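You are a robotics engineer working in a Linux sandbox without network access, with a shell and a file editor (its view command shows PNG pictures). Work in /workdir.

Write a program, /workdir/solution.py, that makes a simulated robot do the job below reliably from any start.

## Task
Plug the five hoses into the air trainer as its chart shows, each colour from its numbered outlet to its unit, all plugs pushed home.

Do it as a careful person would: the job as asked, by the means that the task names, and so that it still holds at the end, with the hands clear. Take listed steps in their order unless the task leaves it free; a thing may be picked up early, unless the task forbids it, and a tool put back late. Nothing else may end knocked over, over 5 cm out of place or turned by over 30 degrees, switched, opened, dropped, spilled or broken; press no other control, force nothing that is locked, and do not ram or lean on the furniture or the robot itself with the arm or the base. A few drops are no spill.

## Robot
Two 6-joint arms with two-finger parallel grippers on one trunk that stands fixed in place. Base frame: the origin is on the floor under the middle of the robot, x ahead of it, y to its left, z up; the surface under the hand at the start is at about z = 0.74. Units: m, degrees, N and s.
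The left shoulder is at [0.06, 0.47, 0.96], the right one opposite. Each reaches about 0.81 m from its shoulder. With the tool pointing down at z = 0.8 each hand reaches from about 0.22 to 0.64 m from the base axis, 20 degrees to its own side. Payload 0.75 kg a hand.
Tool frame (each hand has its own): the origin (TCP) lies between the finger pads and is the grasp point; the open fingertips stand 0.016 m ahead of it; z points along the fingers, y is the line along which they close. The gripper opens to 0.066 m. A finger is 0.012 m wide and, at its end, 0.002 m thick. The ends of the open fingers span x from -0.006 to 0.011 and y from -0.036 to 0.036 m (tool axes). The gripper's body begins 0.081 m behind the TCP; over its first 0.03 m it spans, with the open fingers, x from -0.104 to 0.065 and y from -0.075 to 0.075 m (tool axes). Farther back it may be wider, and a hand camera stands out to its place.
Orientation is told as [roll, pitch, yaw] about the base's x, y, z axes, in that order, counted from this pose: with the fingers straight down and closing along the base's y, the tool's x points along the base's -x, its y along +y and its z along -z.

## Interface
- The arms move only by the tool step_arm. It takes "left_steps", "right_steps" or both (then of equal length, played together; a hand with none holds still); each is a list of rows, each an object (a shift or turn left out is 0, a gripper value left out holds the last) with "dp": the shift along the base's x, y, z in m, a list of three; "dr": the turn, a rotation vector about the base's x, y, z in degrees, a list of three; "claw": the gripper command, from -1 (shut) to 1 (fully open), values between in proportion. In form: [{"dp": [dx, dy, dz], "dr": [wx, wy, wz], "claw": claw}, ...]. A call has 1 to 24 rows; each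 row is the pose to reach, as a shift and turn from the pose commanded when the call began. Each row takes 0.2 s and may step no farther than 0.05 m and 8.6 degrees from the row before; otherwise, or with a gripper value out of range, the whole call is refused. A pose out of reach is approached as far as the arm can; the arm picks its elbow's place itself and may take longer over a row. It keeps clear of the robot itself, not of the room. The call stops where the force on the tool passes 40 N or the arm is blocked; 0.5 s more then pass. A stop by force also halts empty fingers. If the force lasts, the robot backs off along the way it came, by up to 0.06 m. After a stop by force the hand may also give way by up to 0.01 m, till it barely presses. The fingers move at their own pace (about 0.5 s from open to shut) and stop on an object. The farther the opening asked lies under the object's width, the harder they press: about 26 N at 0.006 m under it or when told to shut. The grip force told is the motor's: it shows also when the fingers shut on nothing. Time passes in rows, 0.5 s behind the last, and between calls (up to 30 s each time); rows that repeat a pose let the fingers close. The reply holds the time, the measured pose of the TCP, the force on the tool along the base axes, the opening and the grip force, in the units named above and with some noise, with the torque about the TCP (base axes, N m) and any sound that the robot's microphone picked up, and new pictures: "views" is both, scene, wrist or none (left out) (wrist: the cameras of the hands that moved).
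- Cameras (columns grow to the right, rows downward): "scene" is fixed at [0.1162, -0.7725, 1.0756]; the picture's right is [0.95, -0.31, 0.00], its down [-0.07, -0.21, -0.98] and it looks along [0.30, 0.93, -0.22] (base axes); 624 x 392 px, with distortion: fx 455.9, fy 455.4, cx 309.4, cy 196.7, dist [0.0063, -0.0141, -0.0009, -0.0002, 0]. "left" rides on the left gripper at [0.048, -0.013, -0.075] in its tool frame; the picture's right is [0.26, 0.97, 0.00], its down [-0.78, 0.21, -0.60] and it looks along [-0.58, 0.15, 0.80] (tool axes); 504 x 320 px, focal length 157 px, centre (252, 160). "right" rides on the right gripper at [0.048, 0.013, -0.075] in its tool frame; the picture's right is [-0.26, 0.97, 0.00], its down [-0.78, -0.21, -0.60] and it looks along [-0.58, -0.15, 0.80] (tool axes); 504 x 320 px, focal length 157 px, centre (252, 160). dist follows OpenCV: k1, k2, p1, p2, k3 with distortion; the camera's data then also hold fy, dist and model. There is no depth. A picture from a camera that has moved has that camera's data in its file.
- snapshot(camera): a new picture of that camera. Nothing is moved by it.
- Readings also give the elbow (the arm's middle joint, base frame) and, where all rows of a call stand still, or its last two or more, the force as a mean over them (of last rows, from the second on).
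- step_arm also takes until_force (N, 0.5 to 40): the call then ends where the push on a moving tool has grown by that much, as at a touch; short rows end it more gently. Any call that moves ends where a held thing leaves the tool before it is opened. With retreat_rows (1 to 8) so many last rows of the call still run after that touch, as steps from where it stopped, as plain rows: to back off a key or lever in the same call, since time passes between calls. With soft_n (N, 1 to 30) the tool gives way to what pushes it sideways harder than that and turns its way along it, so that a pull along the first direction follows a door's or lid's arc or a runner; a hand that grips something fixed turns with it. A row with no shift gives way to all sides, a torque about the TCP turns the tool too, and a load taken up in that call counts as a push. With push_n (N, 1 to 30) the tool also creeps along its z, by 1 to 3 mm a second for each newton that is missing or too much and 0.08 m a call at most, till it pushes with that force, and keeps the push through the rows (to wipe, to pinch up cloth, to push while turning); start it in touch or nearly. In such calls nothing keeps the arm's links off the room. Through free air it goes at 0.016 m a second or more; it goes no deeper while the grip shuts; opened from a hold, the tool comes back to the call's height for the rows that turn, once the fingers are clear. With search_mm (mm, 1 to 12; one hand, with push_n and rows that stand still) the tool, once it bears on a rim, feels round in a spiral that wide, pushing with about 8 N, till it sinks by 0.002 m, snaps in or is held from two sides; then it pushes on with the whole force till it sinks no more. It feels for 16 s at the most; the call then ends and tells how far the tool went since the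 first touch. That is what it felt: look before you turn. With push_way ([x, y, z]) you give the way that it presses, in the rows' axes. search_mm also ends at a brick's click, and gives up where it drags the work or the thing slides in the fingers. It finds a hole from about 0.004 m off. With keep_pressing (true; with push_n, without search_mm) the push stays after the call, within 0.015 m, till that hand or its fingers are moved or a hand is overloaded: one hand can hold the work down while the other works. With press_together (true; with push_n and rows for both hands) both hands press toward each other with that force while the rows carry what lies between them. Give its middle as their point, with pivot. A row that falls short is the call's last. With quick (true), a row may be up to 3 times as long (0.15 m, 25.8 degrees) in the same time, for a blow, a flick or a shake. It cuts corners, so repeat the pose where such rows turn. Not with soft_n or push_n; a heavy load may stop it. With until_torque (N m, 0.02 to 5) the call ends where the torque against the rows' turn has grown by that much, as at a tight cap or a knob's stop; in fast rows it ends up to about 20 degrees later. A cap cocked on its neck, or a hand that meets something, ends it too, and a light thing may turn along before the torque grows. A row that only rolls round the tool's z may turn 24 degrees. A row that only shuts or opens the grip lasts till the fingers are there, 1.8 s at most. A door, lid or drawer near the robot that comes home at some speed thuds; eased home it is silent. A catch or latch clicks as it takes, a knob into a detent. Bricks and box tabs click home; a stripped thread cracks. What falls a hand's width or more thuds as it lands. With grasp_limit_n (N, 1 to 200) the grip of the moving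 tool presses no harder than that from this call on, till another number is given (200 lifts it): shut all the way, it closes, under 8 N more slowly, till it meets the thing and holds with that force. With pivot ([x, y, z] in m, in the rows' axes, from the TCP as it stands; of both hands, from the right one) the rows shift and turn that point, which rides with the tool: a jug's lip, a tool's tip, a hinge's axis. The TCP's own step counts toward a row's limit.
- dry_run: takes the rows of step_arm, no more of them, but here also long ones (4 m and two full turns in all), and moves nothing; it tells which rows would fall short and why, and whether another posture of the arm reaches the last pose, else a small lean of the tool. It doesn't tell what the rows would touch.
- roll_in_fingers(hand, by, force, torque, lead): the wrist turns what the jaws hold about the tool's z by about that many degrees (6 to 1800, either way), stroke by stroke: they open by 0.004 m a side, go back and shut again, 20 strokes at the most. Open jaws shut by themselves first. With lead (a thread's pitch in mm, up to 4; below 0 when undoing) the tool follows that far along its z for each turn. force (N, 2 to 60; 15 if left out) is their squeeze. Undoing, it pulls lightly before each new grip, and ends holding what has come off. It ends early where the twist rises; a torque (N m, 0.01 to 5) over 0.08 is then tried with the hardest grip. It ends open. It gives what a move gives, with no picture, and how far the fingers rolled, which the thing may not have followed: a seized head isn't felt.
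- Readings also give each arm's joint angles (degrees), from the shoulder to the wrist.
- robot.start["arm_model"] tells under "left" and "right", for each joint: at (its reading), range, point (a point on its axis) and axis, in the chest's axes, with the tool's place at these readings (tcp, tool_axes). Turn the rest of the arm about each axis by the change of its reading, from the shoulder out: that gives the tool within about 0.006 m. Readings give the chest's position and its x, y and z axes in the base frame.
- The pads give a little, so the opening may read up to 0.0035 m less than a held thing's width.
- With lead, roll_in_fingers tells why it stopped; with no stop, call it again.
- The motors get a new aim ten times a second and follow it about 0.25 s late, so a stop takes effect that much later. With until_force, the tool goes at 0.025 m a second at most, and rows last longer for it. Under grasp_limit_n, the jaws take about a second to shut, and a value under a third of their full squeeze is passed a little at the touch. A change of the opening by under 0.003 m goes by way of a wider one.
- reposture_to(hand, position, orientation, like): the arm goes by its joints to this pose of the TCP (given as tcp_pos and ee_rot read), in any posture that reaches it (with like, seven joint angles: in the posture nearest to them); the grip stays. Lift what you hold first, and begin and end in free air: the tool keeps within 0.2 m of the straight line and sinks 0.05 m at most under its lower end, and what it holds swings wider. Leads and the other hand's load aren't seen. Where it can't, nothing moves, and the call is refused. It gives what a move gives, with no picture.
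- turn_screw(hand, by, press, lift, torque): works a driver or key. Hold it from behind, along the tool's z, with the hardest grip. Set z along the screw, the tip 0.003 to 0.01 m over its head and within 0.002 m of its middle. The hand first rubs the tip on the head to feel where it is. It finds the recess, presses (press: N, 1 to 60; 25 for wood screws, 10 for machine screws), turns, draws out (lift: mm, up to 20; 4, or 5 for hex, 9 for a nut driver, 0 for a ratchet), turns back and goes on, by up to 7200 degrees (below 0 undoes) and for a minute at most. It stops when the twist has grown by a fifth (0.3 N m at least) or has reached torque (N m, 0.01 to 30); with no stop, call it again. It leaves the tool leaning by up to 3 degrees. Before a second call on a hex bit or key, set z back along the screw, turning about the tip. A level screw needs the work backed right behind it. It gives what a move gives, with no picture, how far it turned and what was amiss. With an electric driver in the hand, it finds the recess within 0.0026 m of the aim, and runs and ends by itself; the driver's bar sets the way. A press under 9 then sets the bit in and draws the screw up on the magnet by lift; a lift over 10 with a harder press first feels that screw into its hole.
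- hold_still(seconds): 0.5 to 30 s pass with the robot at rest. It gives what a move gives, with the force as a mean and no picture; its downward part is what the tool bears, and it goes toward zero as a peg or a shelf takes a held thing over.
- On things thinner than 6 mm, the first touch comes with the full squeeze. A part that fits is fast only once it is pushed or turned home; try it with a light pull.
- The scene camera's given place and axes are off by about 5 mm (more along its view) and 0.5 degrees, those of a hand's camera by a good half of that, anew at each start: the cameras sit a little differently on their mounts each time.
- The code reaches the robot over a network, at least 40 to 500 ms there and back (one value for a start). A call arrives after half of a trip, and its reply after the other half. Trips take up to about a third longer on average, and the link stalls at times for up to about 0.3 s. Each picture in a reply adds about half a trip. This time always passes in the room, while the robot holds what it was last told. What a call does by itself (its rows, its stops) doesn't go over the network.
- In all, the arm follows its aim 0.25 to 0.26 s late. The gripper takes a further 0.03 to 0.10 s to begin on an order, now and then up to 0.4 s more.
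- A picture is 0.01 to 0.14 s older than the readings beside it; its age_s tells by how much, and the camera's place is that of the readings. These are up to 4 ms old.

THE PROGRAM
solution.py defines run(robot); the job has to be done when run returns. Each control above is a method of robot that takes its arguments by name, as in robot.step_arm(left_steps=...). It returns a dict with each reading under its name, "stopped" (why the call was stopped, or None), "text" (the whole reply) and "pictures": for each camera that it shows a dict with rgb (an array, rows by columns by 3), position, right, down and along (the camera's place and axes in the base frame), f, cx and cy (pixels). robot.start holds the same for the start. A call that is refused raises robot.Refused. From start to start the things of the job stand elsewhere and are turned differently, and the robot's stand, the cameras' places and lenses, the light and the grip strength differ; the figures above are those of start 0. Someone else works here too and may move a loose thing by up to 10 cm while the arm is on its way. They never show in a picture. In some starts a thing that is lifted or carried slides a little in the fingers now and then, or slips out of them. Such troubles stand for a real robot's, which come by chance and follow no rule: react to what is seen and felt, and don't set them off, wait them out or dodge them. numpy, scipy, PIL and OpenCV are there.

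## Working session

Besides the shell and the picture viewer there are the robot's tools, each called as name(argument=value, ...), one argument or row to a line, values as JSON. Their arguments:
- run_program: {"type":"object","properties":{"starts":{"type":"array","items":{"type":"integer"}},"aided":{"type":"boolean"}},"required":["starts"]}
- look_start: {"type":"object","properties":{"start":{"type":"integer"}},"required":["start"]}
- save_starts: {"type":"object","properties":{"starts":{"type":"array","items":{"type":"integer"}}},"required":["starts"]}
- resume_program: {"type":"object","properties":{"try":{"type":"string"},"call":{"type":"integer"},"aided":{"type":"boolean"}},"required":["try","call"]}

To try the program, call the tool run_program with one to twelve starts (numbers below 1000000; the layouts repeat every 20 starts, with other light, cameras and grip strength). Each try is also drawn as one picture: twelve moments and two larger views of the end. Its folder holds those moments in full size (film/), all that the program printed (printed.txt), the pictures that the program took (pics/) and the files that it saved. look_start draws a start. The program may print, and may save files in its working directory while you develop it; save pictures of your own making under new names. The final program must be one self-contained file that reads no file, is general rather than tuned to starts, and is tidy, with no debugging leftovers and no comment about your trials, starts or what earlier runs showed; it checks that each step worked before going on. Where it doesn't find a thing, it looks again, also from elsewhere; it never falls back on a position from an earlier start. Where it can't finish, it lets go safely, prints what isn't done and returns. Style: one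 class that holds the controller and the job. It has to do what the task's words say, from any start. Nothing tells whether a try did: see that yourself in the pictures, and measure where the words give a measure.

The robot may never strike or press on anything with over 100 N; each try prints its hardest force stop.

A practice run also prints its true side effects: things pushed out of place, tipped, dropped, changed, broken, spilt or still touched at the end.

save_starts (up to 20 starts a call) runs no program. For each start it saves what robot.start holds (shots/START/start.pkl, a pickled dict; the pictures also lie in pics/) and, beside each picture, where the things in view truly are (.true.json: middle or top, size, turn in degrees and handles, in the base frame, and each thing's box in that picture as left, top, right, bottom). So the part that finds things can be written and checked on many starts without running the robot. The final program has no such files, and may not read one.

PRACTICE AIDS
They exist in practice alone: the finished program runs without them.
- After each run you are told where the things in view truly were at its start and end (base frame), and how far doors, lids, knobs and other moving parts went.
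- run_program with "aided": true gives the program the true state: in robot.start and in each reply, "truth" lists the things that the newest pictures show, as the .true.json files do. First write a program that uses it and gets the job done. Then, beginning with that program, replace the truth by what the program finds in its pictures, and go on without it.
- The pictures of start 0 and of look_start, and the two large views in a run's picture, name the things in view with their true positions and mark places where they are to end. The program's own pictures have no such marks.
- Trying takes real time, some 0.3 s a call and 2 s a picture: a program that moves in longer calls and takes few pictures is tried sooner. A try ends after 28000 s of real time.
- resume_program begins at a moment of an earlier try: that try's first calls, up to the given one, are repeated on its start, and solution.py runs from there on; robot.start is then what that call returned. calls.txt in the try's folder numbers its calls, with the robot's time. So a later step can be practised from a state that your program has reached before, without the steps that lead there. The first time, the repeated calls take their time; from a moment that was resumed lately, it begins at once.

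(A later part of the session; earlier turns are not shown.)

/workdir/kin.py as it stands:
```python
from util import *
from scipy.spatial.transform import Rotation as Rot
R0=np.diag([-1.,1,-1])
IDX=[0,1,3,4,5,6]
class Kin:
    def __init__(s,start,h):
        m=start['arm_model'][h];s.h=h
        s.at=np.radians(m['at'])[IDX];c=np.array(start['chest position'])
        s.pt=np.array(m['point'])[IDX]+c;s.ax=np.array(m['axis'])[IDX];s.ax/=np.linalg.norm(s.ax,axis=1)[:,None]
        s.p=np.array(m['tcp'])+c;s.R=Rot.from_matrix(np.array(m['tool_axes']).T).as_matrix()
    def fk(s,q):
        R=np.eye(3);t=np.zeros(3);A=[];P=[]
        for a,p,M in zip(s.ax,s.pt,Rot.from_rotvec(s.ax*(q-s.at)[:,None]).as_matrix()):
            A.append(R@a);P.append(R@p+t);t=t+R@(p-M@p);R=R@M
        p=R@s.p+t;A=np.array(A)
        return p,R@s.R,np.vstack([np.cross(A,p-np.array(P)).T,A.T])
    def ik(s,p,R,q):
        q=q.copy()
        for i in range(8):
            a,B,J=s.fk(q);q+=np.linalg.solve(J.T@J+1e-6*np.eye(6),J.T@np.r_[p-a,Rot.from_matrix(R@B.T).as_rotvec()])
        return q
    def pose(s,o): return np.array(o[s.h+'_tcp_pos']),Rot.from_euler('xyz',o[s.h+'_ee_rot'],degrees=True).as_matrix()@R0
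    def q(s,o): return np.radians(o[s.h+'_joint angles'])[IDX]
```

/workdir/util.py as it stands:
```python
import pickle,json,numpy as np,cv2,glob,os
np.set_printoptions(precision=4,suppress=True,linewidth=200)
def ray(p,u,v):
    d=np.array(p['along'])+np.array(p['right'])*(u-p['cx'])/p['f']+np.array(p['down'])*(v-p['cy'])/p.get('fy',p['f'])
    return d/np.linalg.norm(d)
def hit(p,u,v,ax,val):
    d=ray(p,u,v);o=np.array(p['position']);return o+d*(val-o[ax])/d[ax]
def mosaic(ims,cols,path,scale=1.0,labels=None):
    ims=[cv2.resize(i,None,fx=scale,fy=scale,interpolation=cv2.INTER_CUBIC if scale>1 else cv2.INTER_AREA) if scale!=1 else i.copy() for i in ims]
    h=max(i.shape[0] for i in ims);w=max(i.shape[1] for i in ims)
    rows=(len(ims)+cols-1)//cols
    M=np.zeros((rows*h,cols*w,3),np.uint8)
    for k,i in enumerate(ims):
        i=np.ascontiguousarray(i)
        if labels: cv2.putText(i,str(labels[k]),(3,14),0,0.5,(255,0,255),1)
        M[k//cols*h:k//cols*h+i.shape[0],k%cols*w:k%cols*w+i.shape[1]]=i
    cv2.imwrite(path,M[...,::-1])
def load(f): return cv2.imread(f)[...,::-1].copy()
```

View /workdir/tmp/a.png

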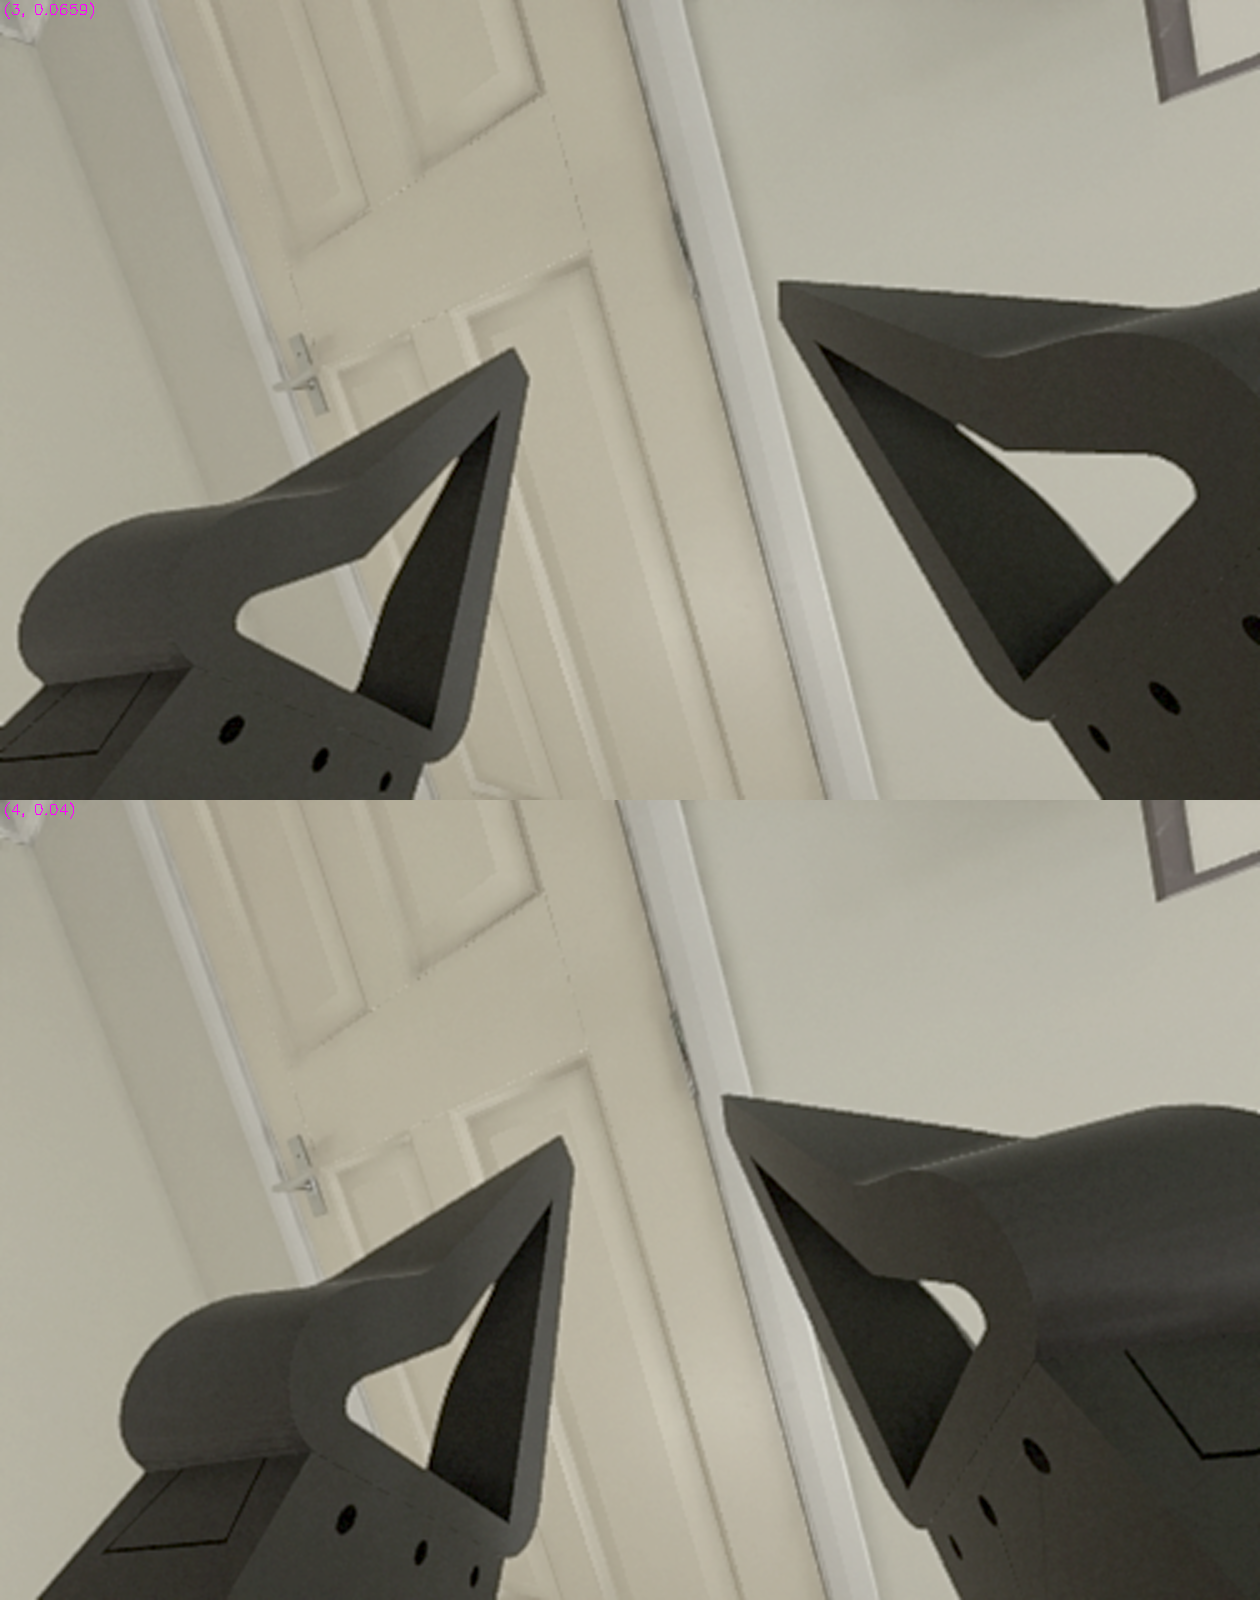

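View /workdir/tmp/b.png

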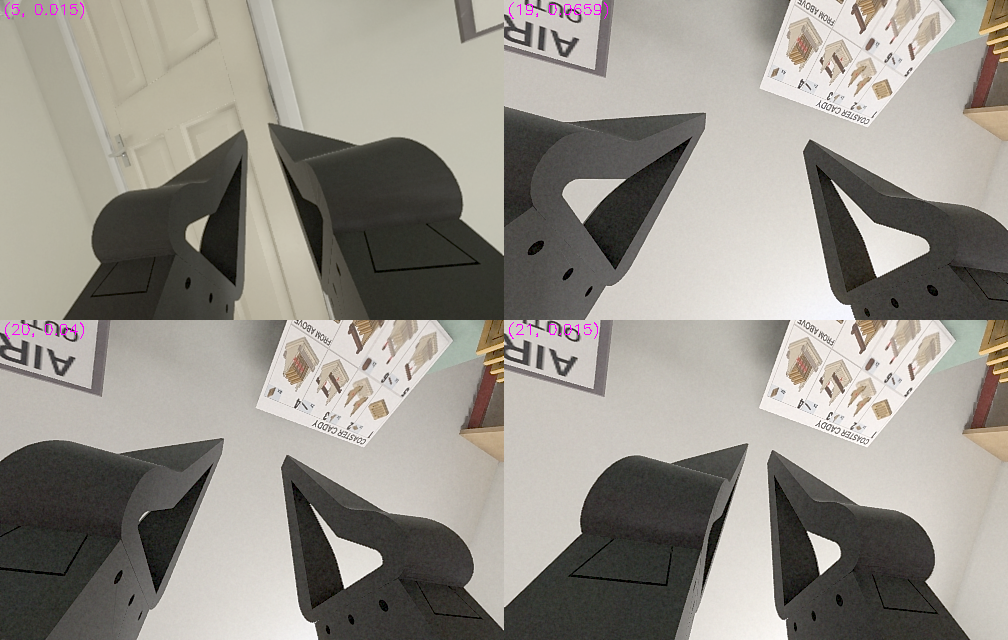

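```bash
cd /workdir; cat > fing.py <<'E'
from kin import *
from scipy import ndimage as ndi
from scipy.optimize import least_squares
D=[]
for d in sorted(glob.glob('runs/005_*')):
    L=pickle.load(open(d+'/log.pkl','rb'))
    for h in ('right','left'):
        g=[]
        for t,k,o in L:
            if t=='finger' and h+'_steps' in k:
                p=o['pictures'][h];tp,R=Kin(L[0][2],h).pose(o)
                Rc=R.T@np.array([p['right'],p['down'],p['along']]).T;tc=R.T@(p['position']-tp)
                im=p['rgb'].astype('f4').max(2)
                m=im<80
                m[-1]|=False
                lab,n=ndi.label(ndi.binary_opening(m,iterations=1));m=np.isin(lab,[a for a in set(lab[-3]) if a]);m=ndi.binary_fill_holes(np.vstack([m[:-2],m[-3:-1]]))
                c=np.vstack([c[:,0] for c in cv2.findContours(m.astype('u1'),cv2.RETR_EXTERNAL,cv2.CHAIN_APPROX_NONE)[0]]).astype(float)
                c=c[(c[:,0]>4)&(c[:,0]<499)&(c[:,1]<314)][::3]
                s=ndi.gaussian_filter(m*1.,1.5);gy,gx=np.gradient(s);n=-np.c_[gx[c[:,1].astype(int),c[:,0].astype(int)],gy[c[:,1].astype(int),c[:,0].astype(int)]];n/=np.linalg.norm(n,axis=1)[:,None]
                ts=np.arange(-2.5,3.6,0.25);q=c[:,None]+n[:,None]*ts[None,:,None]
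                pr=ndi.map_coordinates(im,[q[...,1],q[...,0]],order=1);dd=np.clip(np.diff(pr,axis=1),0,None)**2
                c=c+n*((dd*(ts[1:]-0.125)).sum(1)/(dd.sum(1)+1e-9))[:,None]
                g.append((c,o[h+'_width'],p['rgb']))
        D.append((Rc,tc,g,h))
print(D[0][0],D[0][1],D[1][0],D[1][1])
def proj(X,Rc,tc,m):
    c=(X-tc-m[:3]/1000)@(Rot.from_rotvec(m[3:],degrees=True).as_matrix()@Rc);return c[:,:2]/np.maximum(c[:,2:],0.003)*157.4+[251.5,159.5]
def side(V,w,s): return np.c_[V[:,0],s*(V[:,1]+w*500),V[:,2]]/1000
def tri(obs):
    return least_squares(lambda v:np.concatenate([(proj(side(v[None],w,s),*D[14][:2],np.zeros(6))[0]-np.array(q)/2.5) for q,w,s in obs]),[0,0,-20.]).x
f4=lambda *q:tri(list(zip(q,(.066,.04,.066,.04),(-1,-1,1,1))))
A=f4((514,348),(559,336),(779,281),(723,295));B=f4((529,379),(574,368),(779,317),(727,325));C=f4((467,735),(531,735),(985,680),(890,700))
print(A,B,C,f4((245,497),(325,478),(1160,309),(1030,338)),f4((19,635),(121,620)),f4((45,684),(146,671)),f4((192,665),(310,650)),f4((424,763),(504,757),(1050,718),(928,727)),f4((150,513),(230,497)))
parts=[np.array([A,B,C,[20,15,-35],[22,0,-50]]),
 np.array([[23,18,-45],[30,20,-54],[32,21,-61],[28,21,-67],[21,0,-42],[30,0,-54],[28,0,-67],[-22,0,-66]]),
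 np.array([[26,20,-66],[26,20,-85],[-18,0,-66],[-18,0,-90],[26,0,-80]])]
sz=np.cumsum([len(p) for p in parts])[:-1];V=np.vstack(parts).astype(float);V0=V.copy()
def sd(c,P):
    H=P[cv2.convexHull(P.astype('f4'),returnPoints=False)[:,0]];e=np.roll(H,-1,0)-H;n=np.c_[e[:,1],-e[:,0]];n/=np.linalg.norm(n,axis=1)[:,None]+1e-9
    return (c@n.T-(H*n).sum(1)).max(1)
def res(V,d,m):
    return np.concatenate([np.min([sd(c,P) for s in (-1,1) for P in np.split(proj(side(V,w,s),d[0],d[1],m),sz)],0) for c,w,_ in d[2]])
M=np.zeros((len(D),6))
for it in range(6):
    fs=[6,3,1,.7,.5,.5][it]
    V=least_squares(lambda v:np.concatenate([res(v.reshape(-1,3),d,m) for d,m in zip(D,M)]+[(v-V0.ravel())*.1]),V.ravel(),loss='soft_l1',f_scale=fs,max_nfev=6,diff_step=None).x.reshape(-1,3)
    for i,d in enumerate(D): M[i]=least_squares(lambda m:np.r_[res(V,d,m),m[3:]*3],M[i]+1e-3,loss='soft_l1',f_scale=fs,max_nfev=10).x
    print(it,np.median(abs(np.concatenate([res(V,d,m) for d,m in zip(D,M)]))),M.mean(0))
    if it<5: M-=M.mean(0)
print(V.round(1).tolist());print(M.std(0));print(M[:8].round(2))
ims=[]
for i in (14,15):
  for c,w,im in D[i][2]:
    im=cv2.resize((255*(im/255.)**.6).astype('u1'),None,fx=1,fy=1)
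    for s in (-1,1):
        for P in np.split(proj(side(V,w,s),*D[i][:2],M[i]),sz): cv2.polylines(im,[cv2.convexHull(P.round().astype('i4'))],True,(255,0,0))
    ims.append(im)
mosaic(ims,3,'tmp/a.png')
E
time python3 fing.py
```

```text
[[-0.2554 -0.7758 -0.5769]
 [ 0.9669 -0.2062 -0.1506]
 [-0.0021 -0.5962  0.8027]] [ 0.0479  0.0129 -0.0746] [[ 0.2573 -0.7755 -0.5765]
 [ 0.9664  0.2049  0.1557]
 [-0.0026 -0.5971  0.8021]] [ 0.0485 -0.0136 -0.0744]
[-8.0715 11.4166 49.4352] [-21.7038  11.5235  50.7503] [-52.8976  19.174  -48.792 ] [  8.0606  42.4681 -24.4626] [ 23.4495  22.7089 -58.1186] [ 18.4836  22.6572 -60.6518] [ 18.5502   4.0935 -60.6513] [-43.9364  21.0868 -55.4304] [ 22.9024  26.3682 -42.5944]
0 2.4372038725011365 [ 0.0067 -0.0063 -0.1474  0.0909  0.0429  0.0812]
1 0.7931510751405 [-0.1657 -0.3853 -0.4336  0.0389  0.4324 -0.0251]
2 0.4310892853258821 [-0.0145 -0.2734  0.1475  0.1004 -0.0578  0.0187]
3 0.3551959053275766 [-0.0762 -0.3088  0.0875  0.0992  0.0648  0.0018]
4 0.3667995025884778 [ 0.0329 -0.2458 -0.0746  0.1327  0.009   0.0252]
5 0.352400039862502 [-0.0287 -0.2501 -0.0274  0.1314  0.0445  0.023 ]
[[4.1, -1.1, 31.1], [-18.8, 14.3, 30.0], [-28.2, 7.8, -56.6], [19.1, 23.6, -35.1], [17.9, 7.5, -43.1], [24.8, 15.0, -43.2], [27.9, 26.4, -50.5], [24.6, 27.5, -56.2], [19.8, 27.4, -59.1], [-7.8, 58.7, -4.4], [27.2, 25.5, -45.4], [25.9, 26.0, -55.8], [-31.6, 9.7, -59.1], [19.0, 27.8, -59.6], [17.0, 29.5, -96.4], [-124.5, -14.3, -64.7], [-9.4, 39.5, -64.5], [26.0, 0.0, -80.0]]
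[1.711  1.9274 2.1593 0.1777 0.1923 0.1467]
[[-0.05 -3.4   3.31  0.24  0.23  0.13]
 [ 2.58  3.22 -0.42  0.4   0.1   0.03]
 [ 2.76  0.26 -1.55  0.24 -0.09  0.12]
 [-0.05  1.53 -1.   -0.03  0.12  0.16]
 [-2.55 -0.36  4.47 -0.01 -0.03 -0.17]
 [-3.1   0.86  1.27  0.3  -0.37 -0.12]
 [-0.97 -2.72  3.    0.08  0.24 -0.17]
 [-1.94 -1.4  -1.41  0.18  0.21 -0.06]]
real	0m29.174s
user	0m32.818s
sys	0m0.263s
```

View /workdir/tmp/a.png

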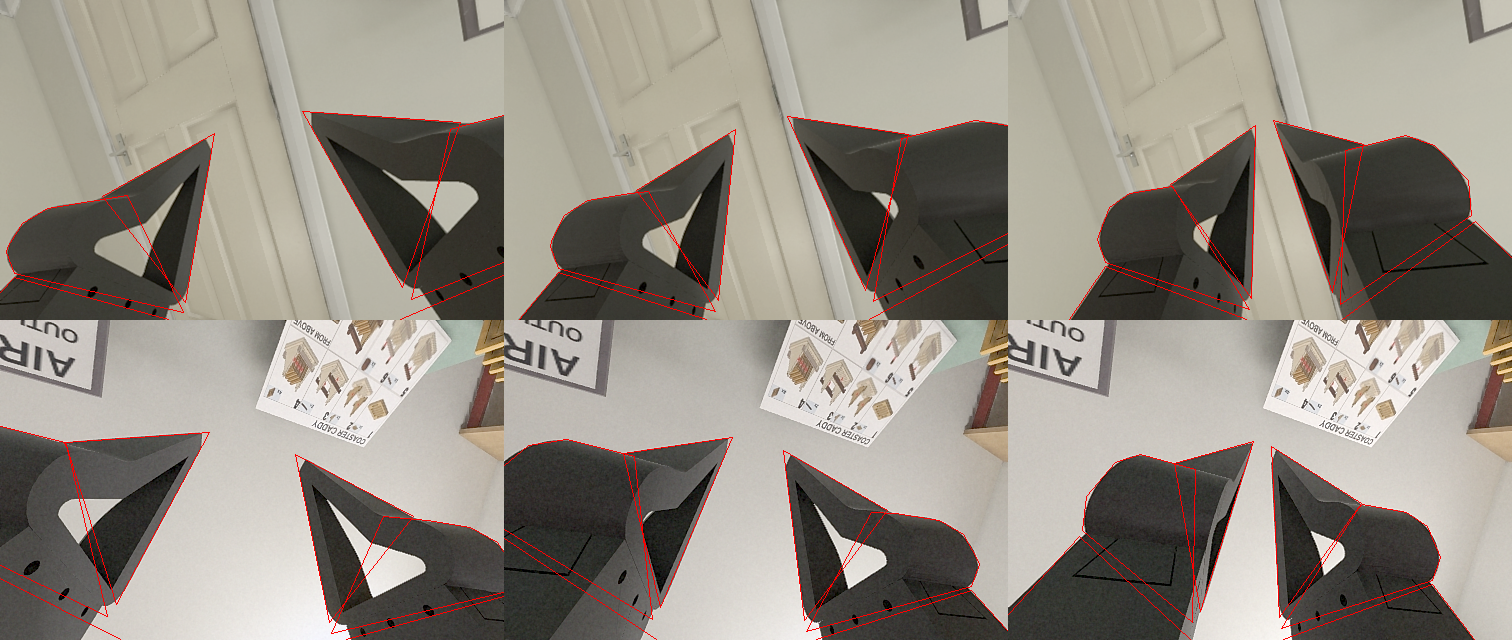

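```bash
cd /workdir; python3 - <<'E'
s=open('fing.py').read()
a=s.index('parts=[');b=s.index('sz=')
s=s[:a]+'''parts=[np.array([[10,1,16],[-1,0,16],[-27,7,-56],[19,23,-35],[18,7,-45]]),
 np.array([[24.8,15,-43.2],[23,23,-41.5],[27.2,25.5,-45.4],[27.9,26.4,-50.5],[25.5,27.5,-56],[19.8,27.4,-59.1],[16,22,-38],[-27,7,-56],[-26,8,-62]]),
 np.array([[19,27.8,-59.6],[17,29.5,-96],[-22,8,-60],[-22,8,-96]])]
'''+s[b:]
s=s.replace("fs=[6,3,1,.7,.5,.5][it]","fs=[2,1,.7,.5,.3,.3,.3,.3,.3,.3][it]\n    if it==0:\n        for i,d in enumerate(D): M[i]=least_squares(lambda m:np.r_[res(V,d,m),m[3:]*30],M[i]+1e-3,loss='soft_l1',f_scale=fs,max_nfev=30).x\n        M-=M.mean(0)").replace('range(6):','range(10):').replace('it<5','it<9').replace('M[i]+1e-3,','M[i]+.05,').replace("print(D[0][0],D[0][1],D[1][0],D[1][1])","print(np.mean([d[1] for d in D[::2]],0),np.std([d[1] for d in D[::2]],0))")
open('fing.py','w').write(s)
E
time python3 fing.py
```

```text
[ 0.0482  0.0129 -0.0749] [0.0002 0.0002 0.0002]
[-8.0715 11.4166 49.4352] [-21.7038  11.5235  50.7503] [-52.8976  19.174  -48.792 ] [  8.0606  42.4681 -24.4626] [ 23.4495  22.7089 -58.1186] [ 18.4836  22.6572 -60.6518] [ 18.5502   4.0935 -60.6513] [-43.9364  21.0868 -55.4304] [ 22.9024  26.3682 -42.5944]
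0 0.31532175741006085 [ 0.0455 -0.2019 -0.0587  0.1536 -0.0367  0.0359]
1 0.27842855573520353 [ 0.0129 -0.2213 -0.0433  0.1498 -0.0062  0.0331]
2 0.2815897330375776 [ 0.0234 -0.2346 -0.046   0.1445 -0.0115  0.028 ]
3 0.29538147755388877 [ 0.0261 -0.2394 -0.0436  0.1393 -0.0135  0.0274]
4 0.31085251743469655 [ 0.0332 -0.2574 -0.0507  0.13   -0.0154  0.0205]
5 0.3182211386639189 [ 0.0368 -0.2405 -0.0481  0.138  -0.0196  0.0274]
6 0.322742827341969 [ 0.0376 -0.2322 -0.0542  0.1417 -0.0174  0.0304]
7 0.32305764394396874 [ 0.0358 -0.237  -0.051   0.1389 -0.0161  0.0278]
8 0.3242192131372832 [ 0.0363 -0.231  -0.0511  0.1433 -0.016   0.0301]
9 0.32446669345440426 [ 0.0326 -0.2297 -0.0444  0.1428 -0.0146  0.0306]
[[7.7, 0.9, 19.2], [-2.3, 0.6, 17.6], [-28.0, 7.9, -55.7], [18.7, 24.8, -35.2], [18.0, 7.0, -45.0], [24.7, 18.7, -42.9], [23.0, 23.0, -41.5], [26.7, 26.0, -44.8], [27.9, 26.6, -49.3], [25.8, 27.6, -54.7], [21.0, 27.9, -58.6], [20.3, 22.0, -37.7], [-25.9, 10.1, -55.8], [-29.7, 8.4, -57.6], [18.9, 28.1, -58.9], [16.4, 30.4, -97.0], [-20.0, 8.5, -59.8], [-21.4, 10.0, -96.0]]
[1.7329 1.9102 2.1842 0.1729 0.2031 0.1485]
[[ 0.02 -3.24  3.35  0.26  0.17  0.17]
 [ 2.68  3.08 -0.37  0.38  0.02  0.01]
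 [ 2.87  0.41 -1.53  0.22 -0.2   0.14]
 [-0.03  1.43 -1.   -0.03  0.12  0.13]
 [-2.51 -0.2   4.47 -0.01 -0.09 -0.13]
 [-3.06  0.81  1.15  0.37 -0.38 -0.11]
 [-0.93 -2.57  2.99  0.08  0.21 -0.13]
 [-1.9  -1.49 -1.57  0.25  0.21 -0.06]]
real	0m49.901s
user	0m55.879s
sys	0m0.264s
```

View /workdir/tmp/a.png

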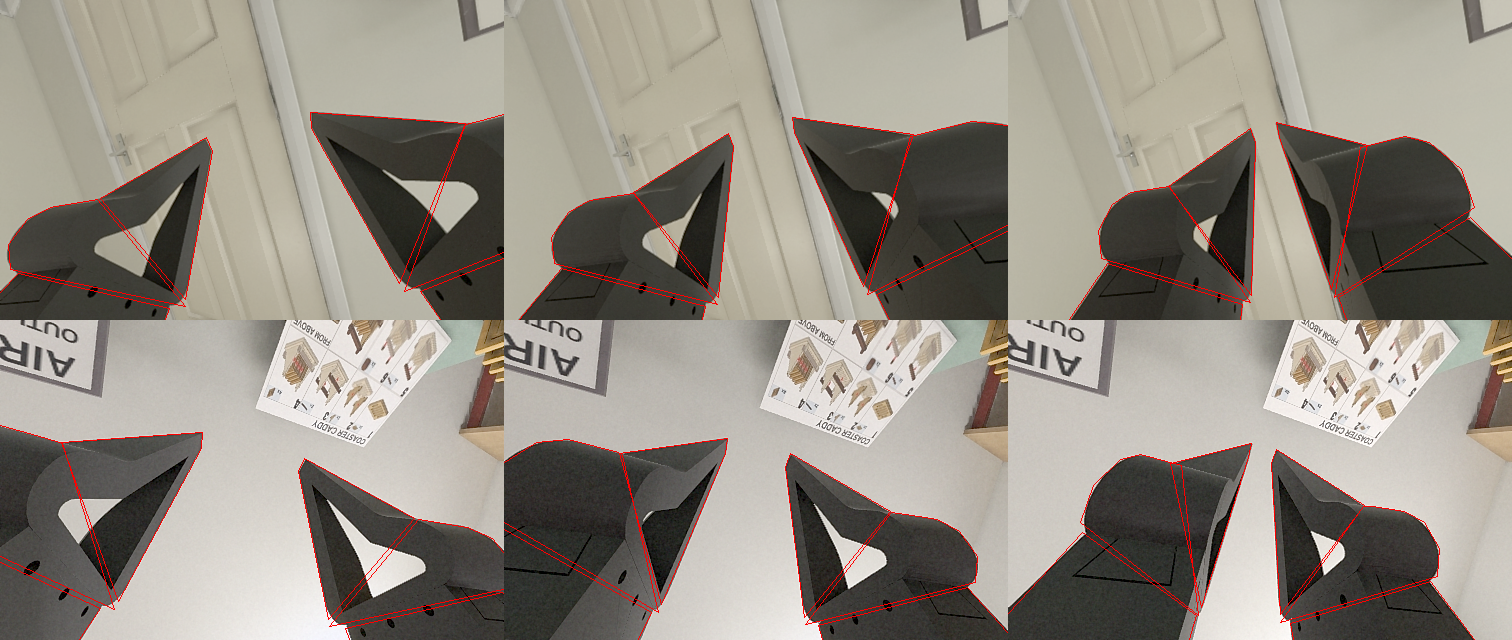

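```bash
cd /workdir; python3 - <<'E'
s=open('fing.py').read()
a=s.index('def tri(');
s=s[:a]+'''
V=np.array([[7.7, 0.9, 19.2], [-2.3, 0.6, 17.6], [-28.0, 7.9, -55.7], [18.7, 24.8, -35.2], [24.7, 18.7, -42.9], [26.7, 26.0, -44.8], [27.9, 26.6, -49.3], [25.8, 27.6, -54.7], [21.0, 27.9, -58.6], [20.3, 22.0, -37.7], [-29.7, 8.4, -57.6], [18.9, 28.1, -58.9], [16.4, 30.4, -97.0], [-20.0, 8.5, -59.8], [-21.4, 10.0, -96.0]]);sz=[4,11]
V[12]=V[11]+(V[12]-V[11])*.7
nom={h:(Rot.from_matrix([d[0] for d in D if d[3]==h]).mean().as_matrix(),np.mean([d[1] for d in D if d[3]==h],0)) for h in ('left','right')};print(nom)
def sd(c,P):
    H=P[cv2.convexHull(P.astype('f4'),returnPoints=False)[:,0]];e=np.roll(H,-1,0)-H;n=np.c_[e[:,1],-e[:,0]];n/=np.linalg.norm(n,axis=1)[:,None]+1e-9
    return (c@n.T-(H*n).sum(1)).max(1)
import sys
asym=float(sys.argv[1])
def res(g,d,m):
    V=g[:45].reshape(-1,3);A=g[45:90].reshape(-1,3)
    return np.concatenate([np.min([sd(c,P) for s in (-1,1) for P in np.split(proj(side(V+s*A,w,s),*nom[d[3]],m[:6]),sz)],0)-m[6] for c,w,_ in d[2]])
n=len(D);G=90;x0=np.r_[V.ravel(),np.zeros(45+7*n)];x=x0.copy()
pr=1/np.r_[np.full(45,1.),np.full(45,asym),np.tile([2,2,2,.17,.17,.17,.1],n)/3]**2
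for it in range(30):
    H=np.diag(pr);b=pr*(x-x0);al=[]
    for i,d in enumerate(D):
        ix=np.r_[:G,G+7*i:G+7*i+7] if it>5 else np.r_[G+7*i:G+7*i+3];f=lambda y:res(y[:G],d,y[G+7*i:G+7*i+7]);r=f(x);J=[]
        for k in ix:
            y=x.copy();y[k]+=1e-3;J.append((f(y)-r)/1e-3)
        J=np.array(J).T.clip(-30,30);w=1/(1+(r/max(.25,8*.7**it))**2)/.3**2
        H[np.ix_(ix,ix)]+=J.T@(J*w[:,None]);b[ix]+=J.T@(w*r);al.append(r)
    x-=np.linalg.solve(H,b)
M=x[G:].reshape(n,7)
print(np.median(abs(np.concatenate(al))),M.mean(0),M.std(0));print(x[:45].reshape(-1,3).round(2).tolist());print(x[45:57].reshape(-1,3).round(2).tolist());print(M[:6].round(2))
'''
open('fing2.py','w').write(s)
E
(OMP_NUM_THREADS=1 python3 fing2.py 1 | tail -9 > tmp/o1 &  OMP_NUM_THREADS=1 python3 fing2.py 0.0001 > tmp/o2; wait; cat tmp/o1 tmp/o2)
```

```text
0.15830370910874556 [-0.1612 -0.0798  0.053   0.0035  0.0001 -0.0176 -0.0212] [1.7191 1.6328 2.1924 0.1473 0.1791 0.1102 0.1044]
[[7.9, 0.76, 18.46], [-1.34, 0.12, 15.78], [-27.43, 7.43, -55.99], [18.75, 24.82, -35.74], [24.91, 15.37, -43.64], [26.42, 26.21, -44.47], [27.91, 26.19, -49.67], [26.04, 27.04, -54.7], [21.44, 27.13, -58.87], [19.57, 20.22, -37.34], [-29.25, 8.39, -57.46], [19.12, 27.18, -59.22], [18.78, 27.51, -83.1], [-18.49, 7.82, -59.23], [-19.38, 8.14, -96.06]]
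[[-0.11, 0.47, 0.22], [0.07, 0.39, -0.03], [0.05, 0.3, -0.26], [-0.05, 0.44, -0.04]]
[[-0.47 -3.1   3.65  0.11  0.19  0.13  0.01]
 [ 2.34  2.59 -0.56  0.1   0.04 -0.04 -0.08]
 [ 2.66  0.24 -1.35  0.02 -0.17 -0.01  0.09]
 [-0.14  0.64 -0.68 -0.16 -0.    0.07 -0.18]
 [-2.53 -0.48  4.18 -0.1   0.03 -0.15  0.1 ]
 [-3.04  1.47  1.03  0.11 -0.32 -0.13  0.04]]
[ 0.0482  0.0129 -0.0749] [0.0002 0.0002 0.0002]
{'left': (array([[ 0.2565, -0.7755, -0.5769],
       [ 0.9666,  0.2055,  0.1535],
       [-0.0005, -0.597 ,  0.8023]]), array([ 0.0486, -0.0127, -0.0741])), 'right': (array([[-0.2553, -0.7759, -0.5768],
       [ 0.9669, -0.2054, -0.1517],
       [-0.0007, -0.5965,  0.8026]]), array([ 0.0482,  0.0129, -0.0749]))}
0.15941230187780808 [-0.1736 -0.3611  0.053   0.0817  0.0001 -0.0116 -0.0207] [1.7213 1.6425 2.1976 0.1478 0.1791 0.1122 0.1076]
[[7.88, 0.77, 18.46], [-1.35, 0.12, 15.78], [-27.47, 7.44, -56.12], [18.74, 24.81, -35.73], [24.85, 16.55, -43.48], [26.41, 26.24, -44.47], [27.92, 26.16, -49.73], [25.97, 27.11, -54.68], [21.51, 27.06, -58.89], [20.03, 19.96, -37.85], [-29.2, 8.22, -57.49], [19.1, 27.19, -58.96], [18.79, 27.49, -82.17], [-18.52, 7.82, -59.26], [-19.39, 8.14, -96.06]]
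[[-0.0, -0.0, -0.0], [0.0, 0.0, -0.0], [0.0, 0.0, -0.0], [-0.0, -0.0, -0.0]]
[[-0.48 -3.41  3.69  0.19  0.19  0.12  0.03]
 [ 2.33  2.3  -0.59  0.19  0.04 -0.04 -0.09]
 [ 2.66 -0.03 -1.33  0.11 -0.18  0.    0.1 ]
 [-0.16  0.34 -0.69 -0.09  0.01  0.06 -0.19]
 [-2.54 -0.8   4.2  -0.03  0.04 -0.16  0.12]
 [-3.06  1.18  1.01  0.19 -0.31 -0.13  0.03]]
```

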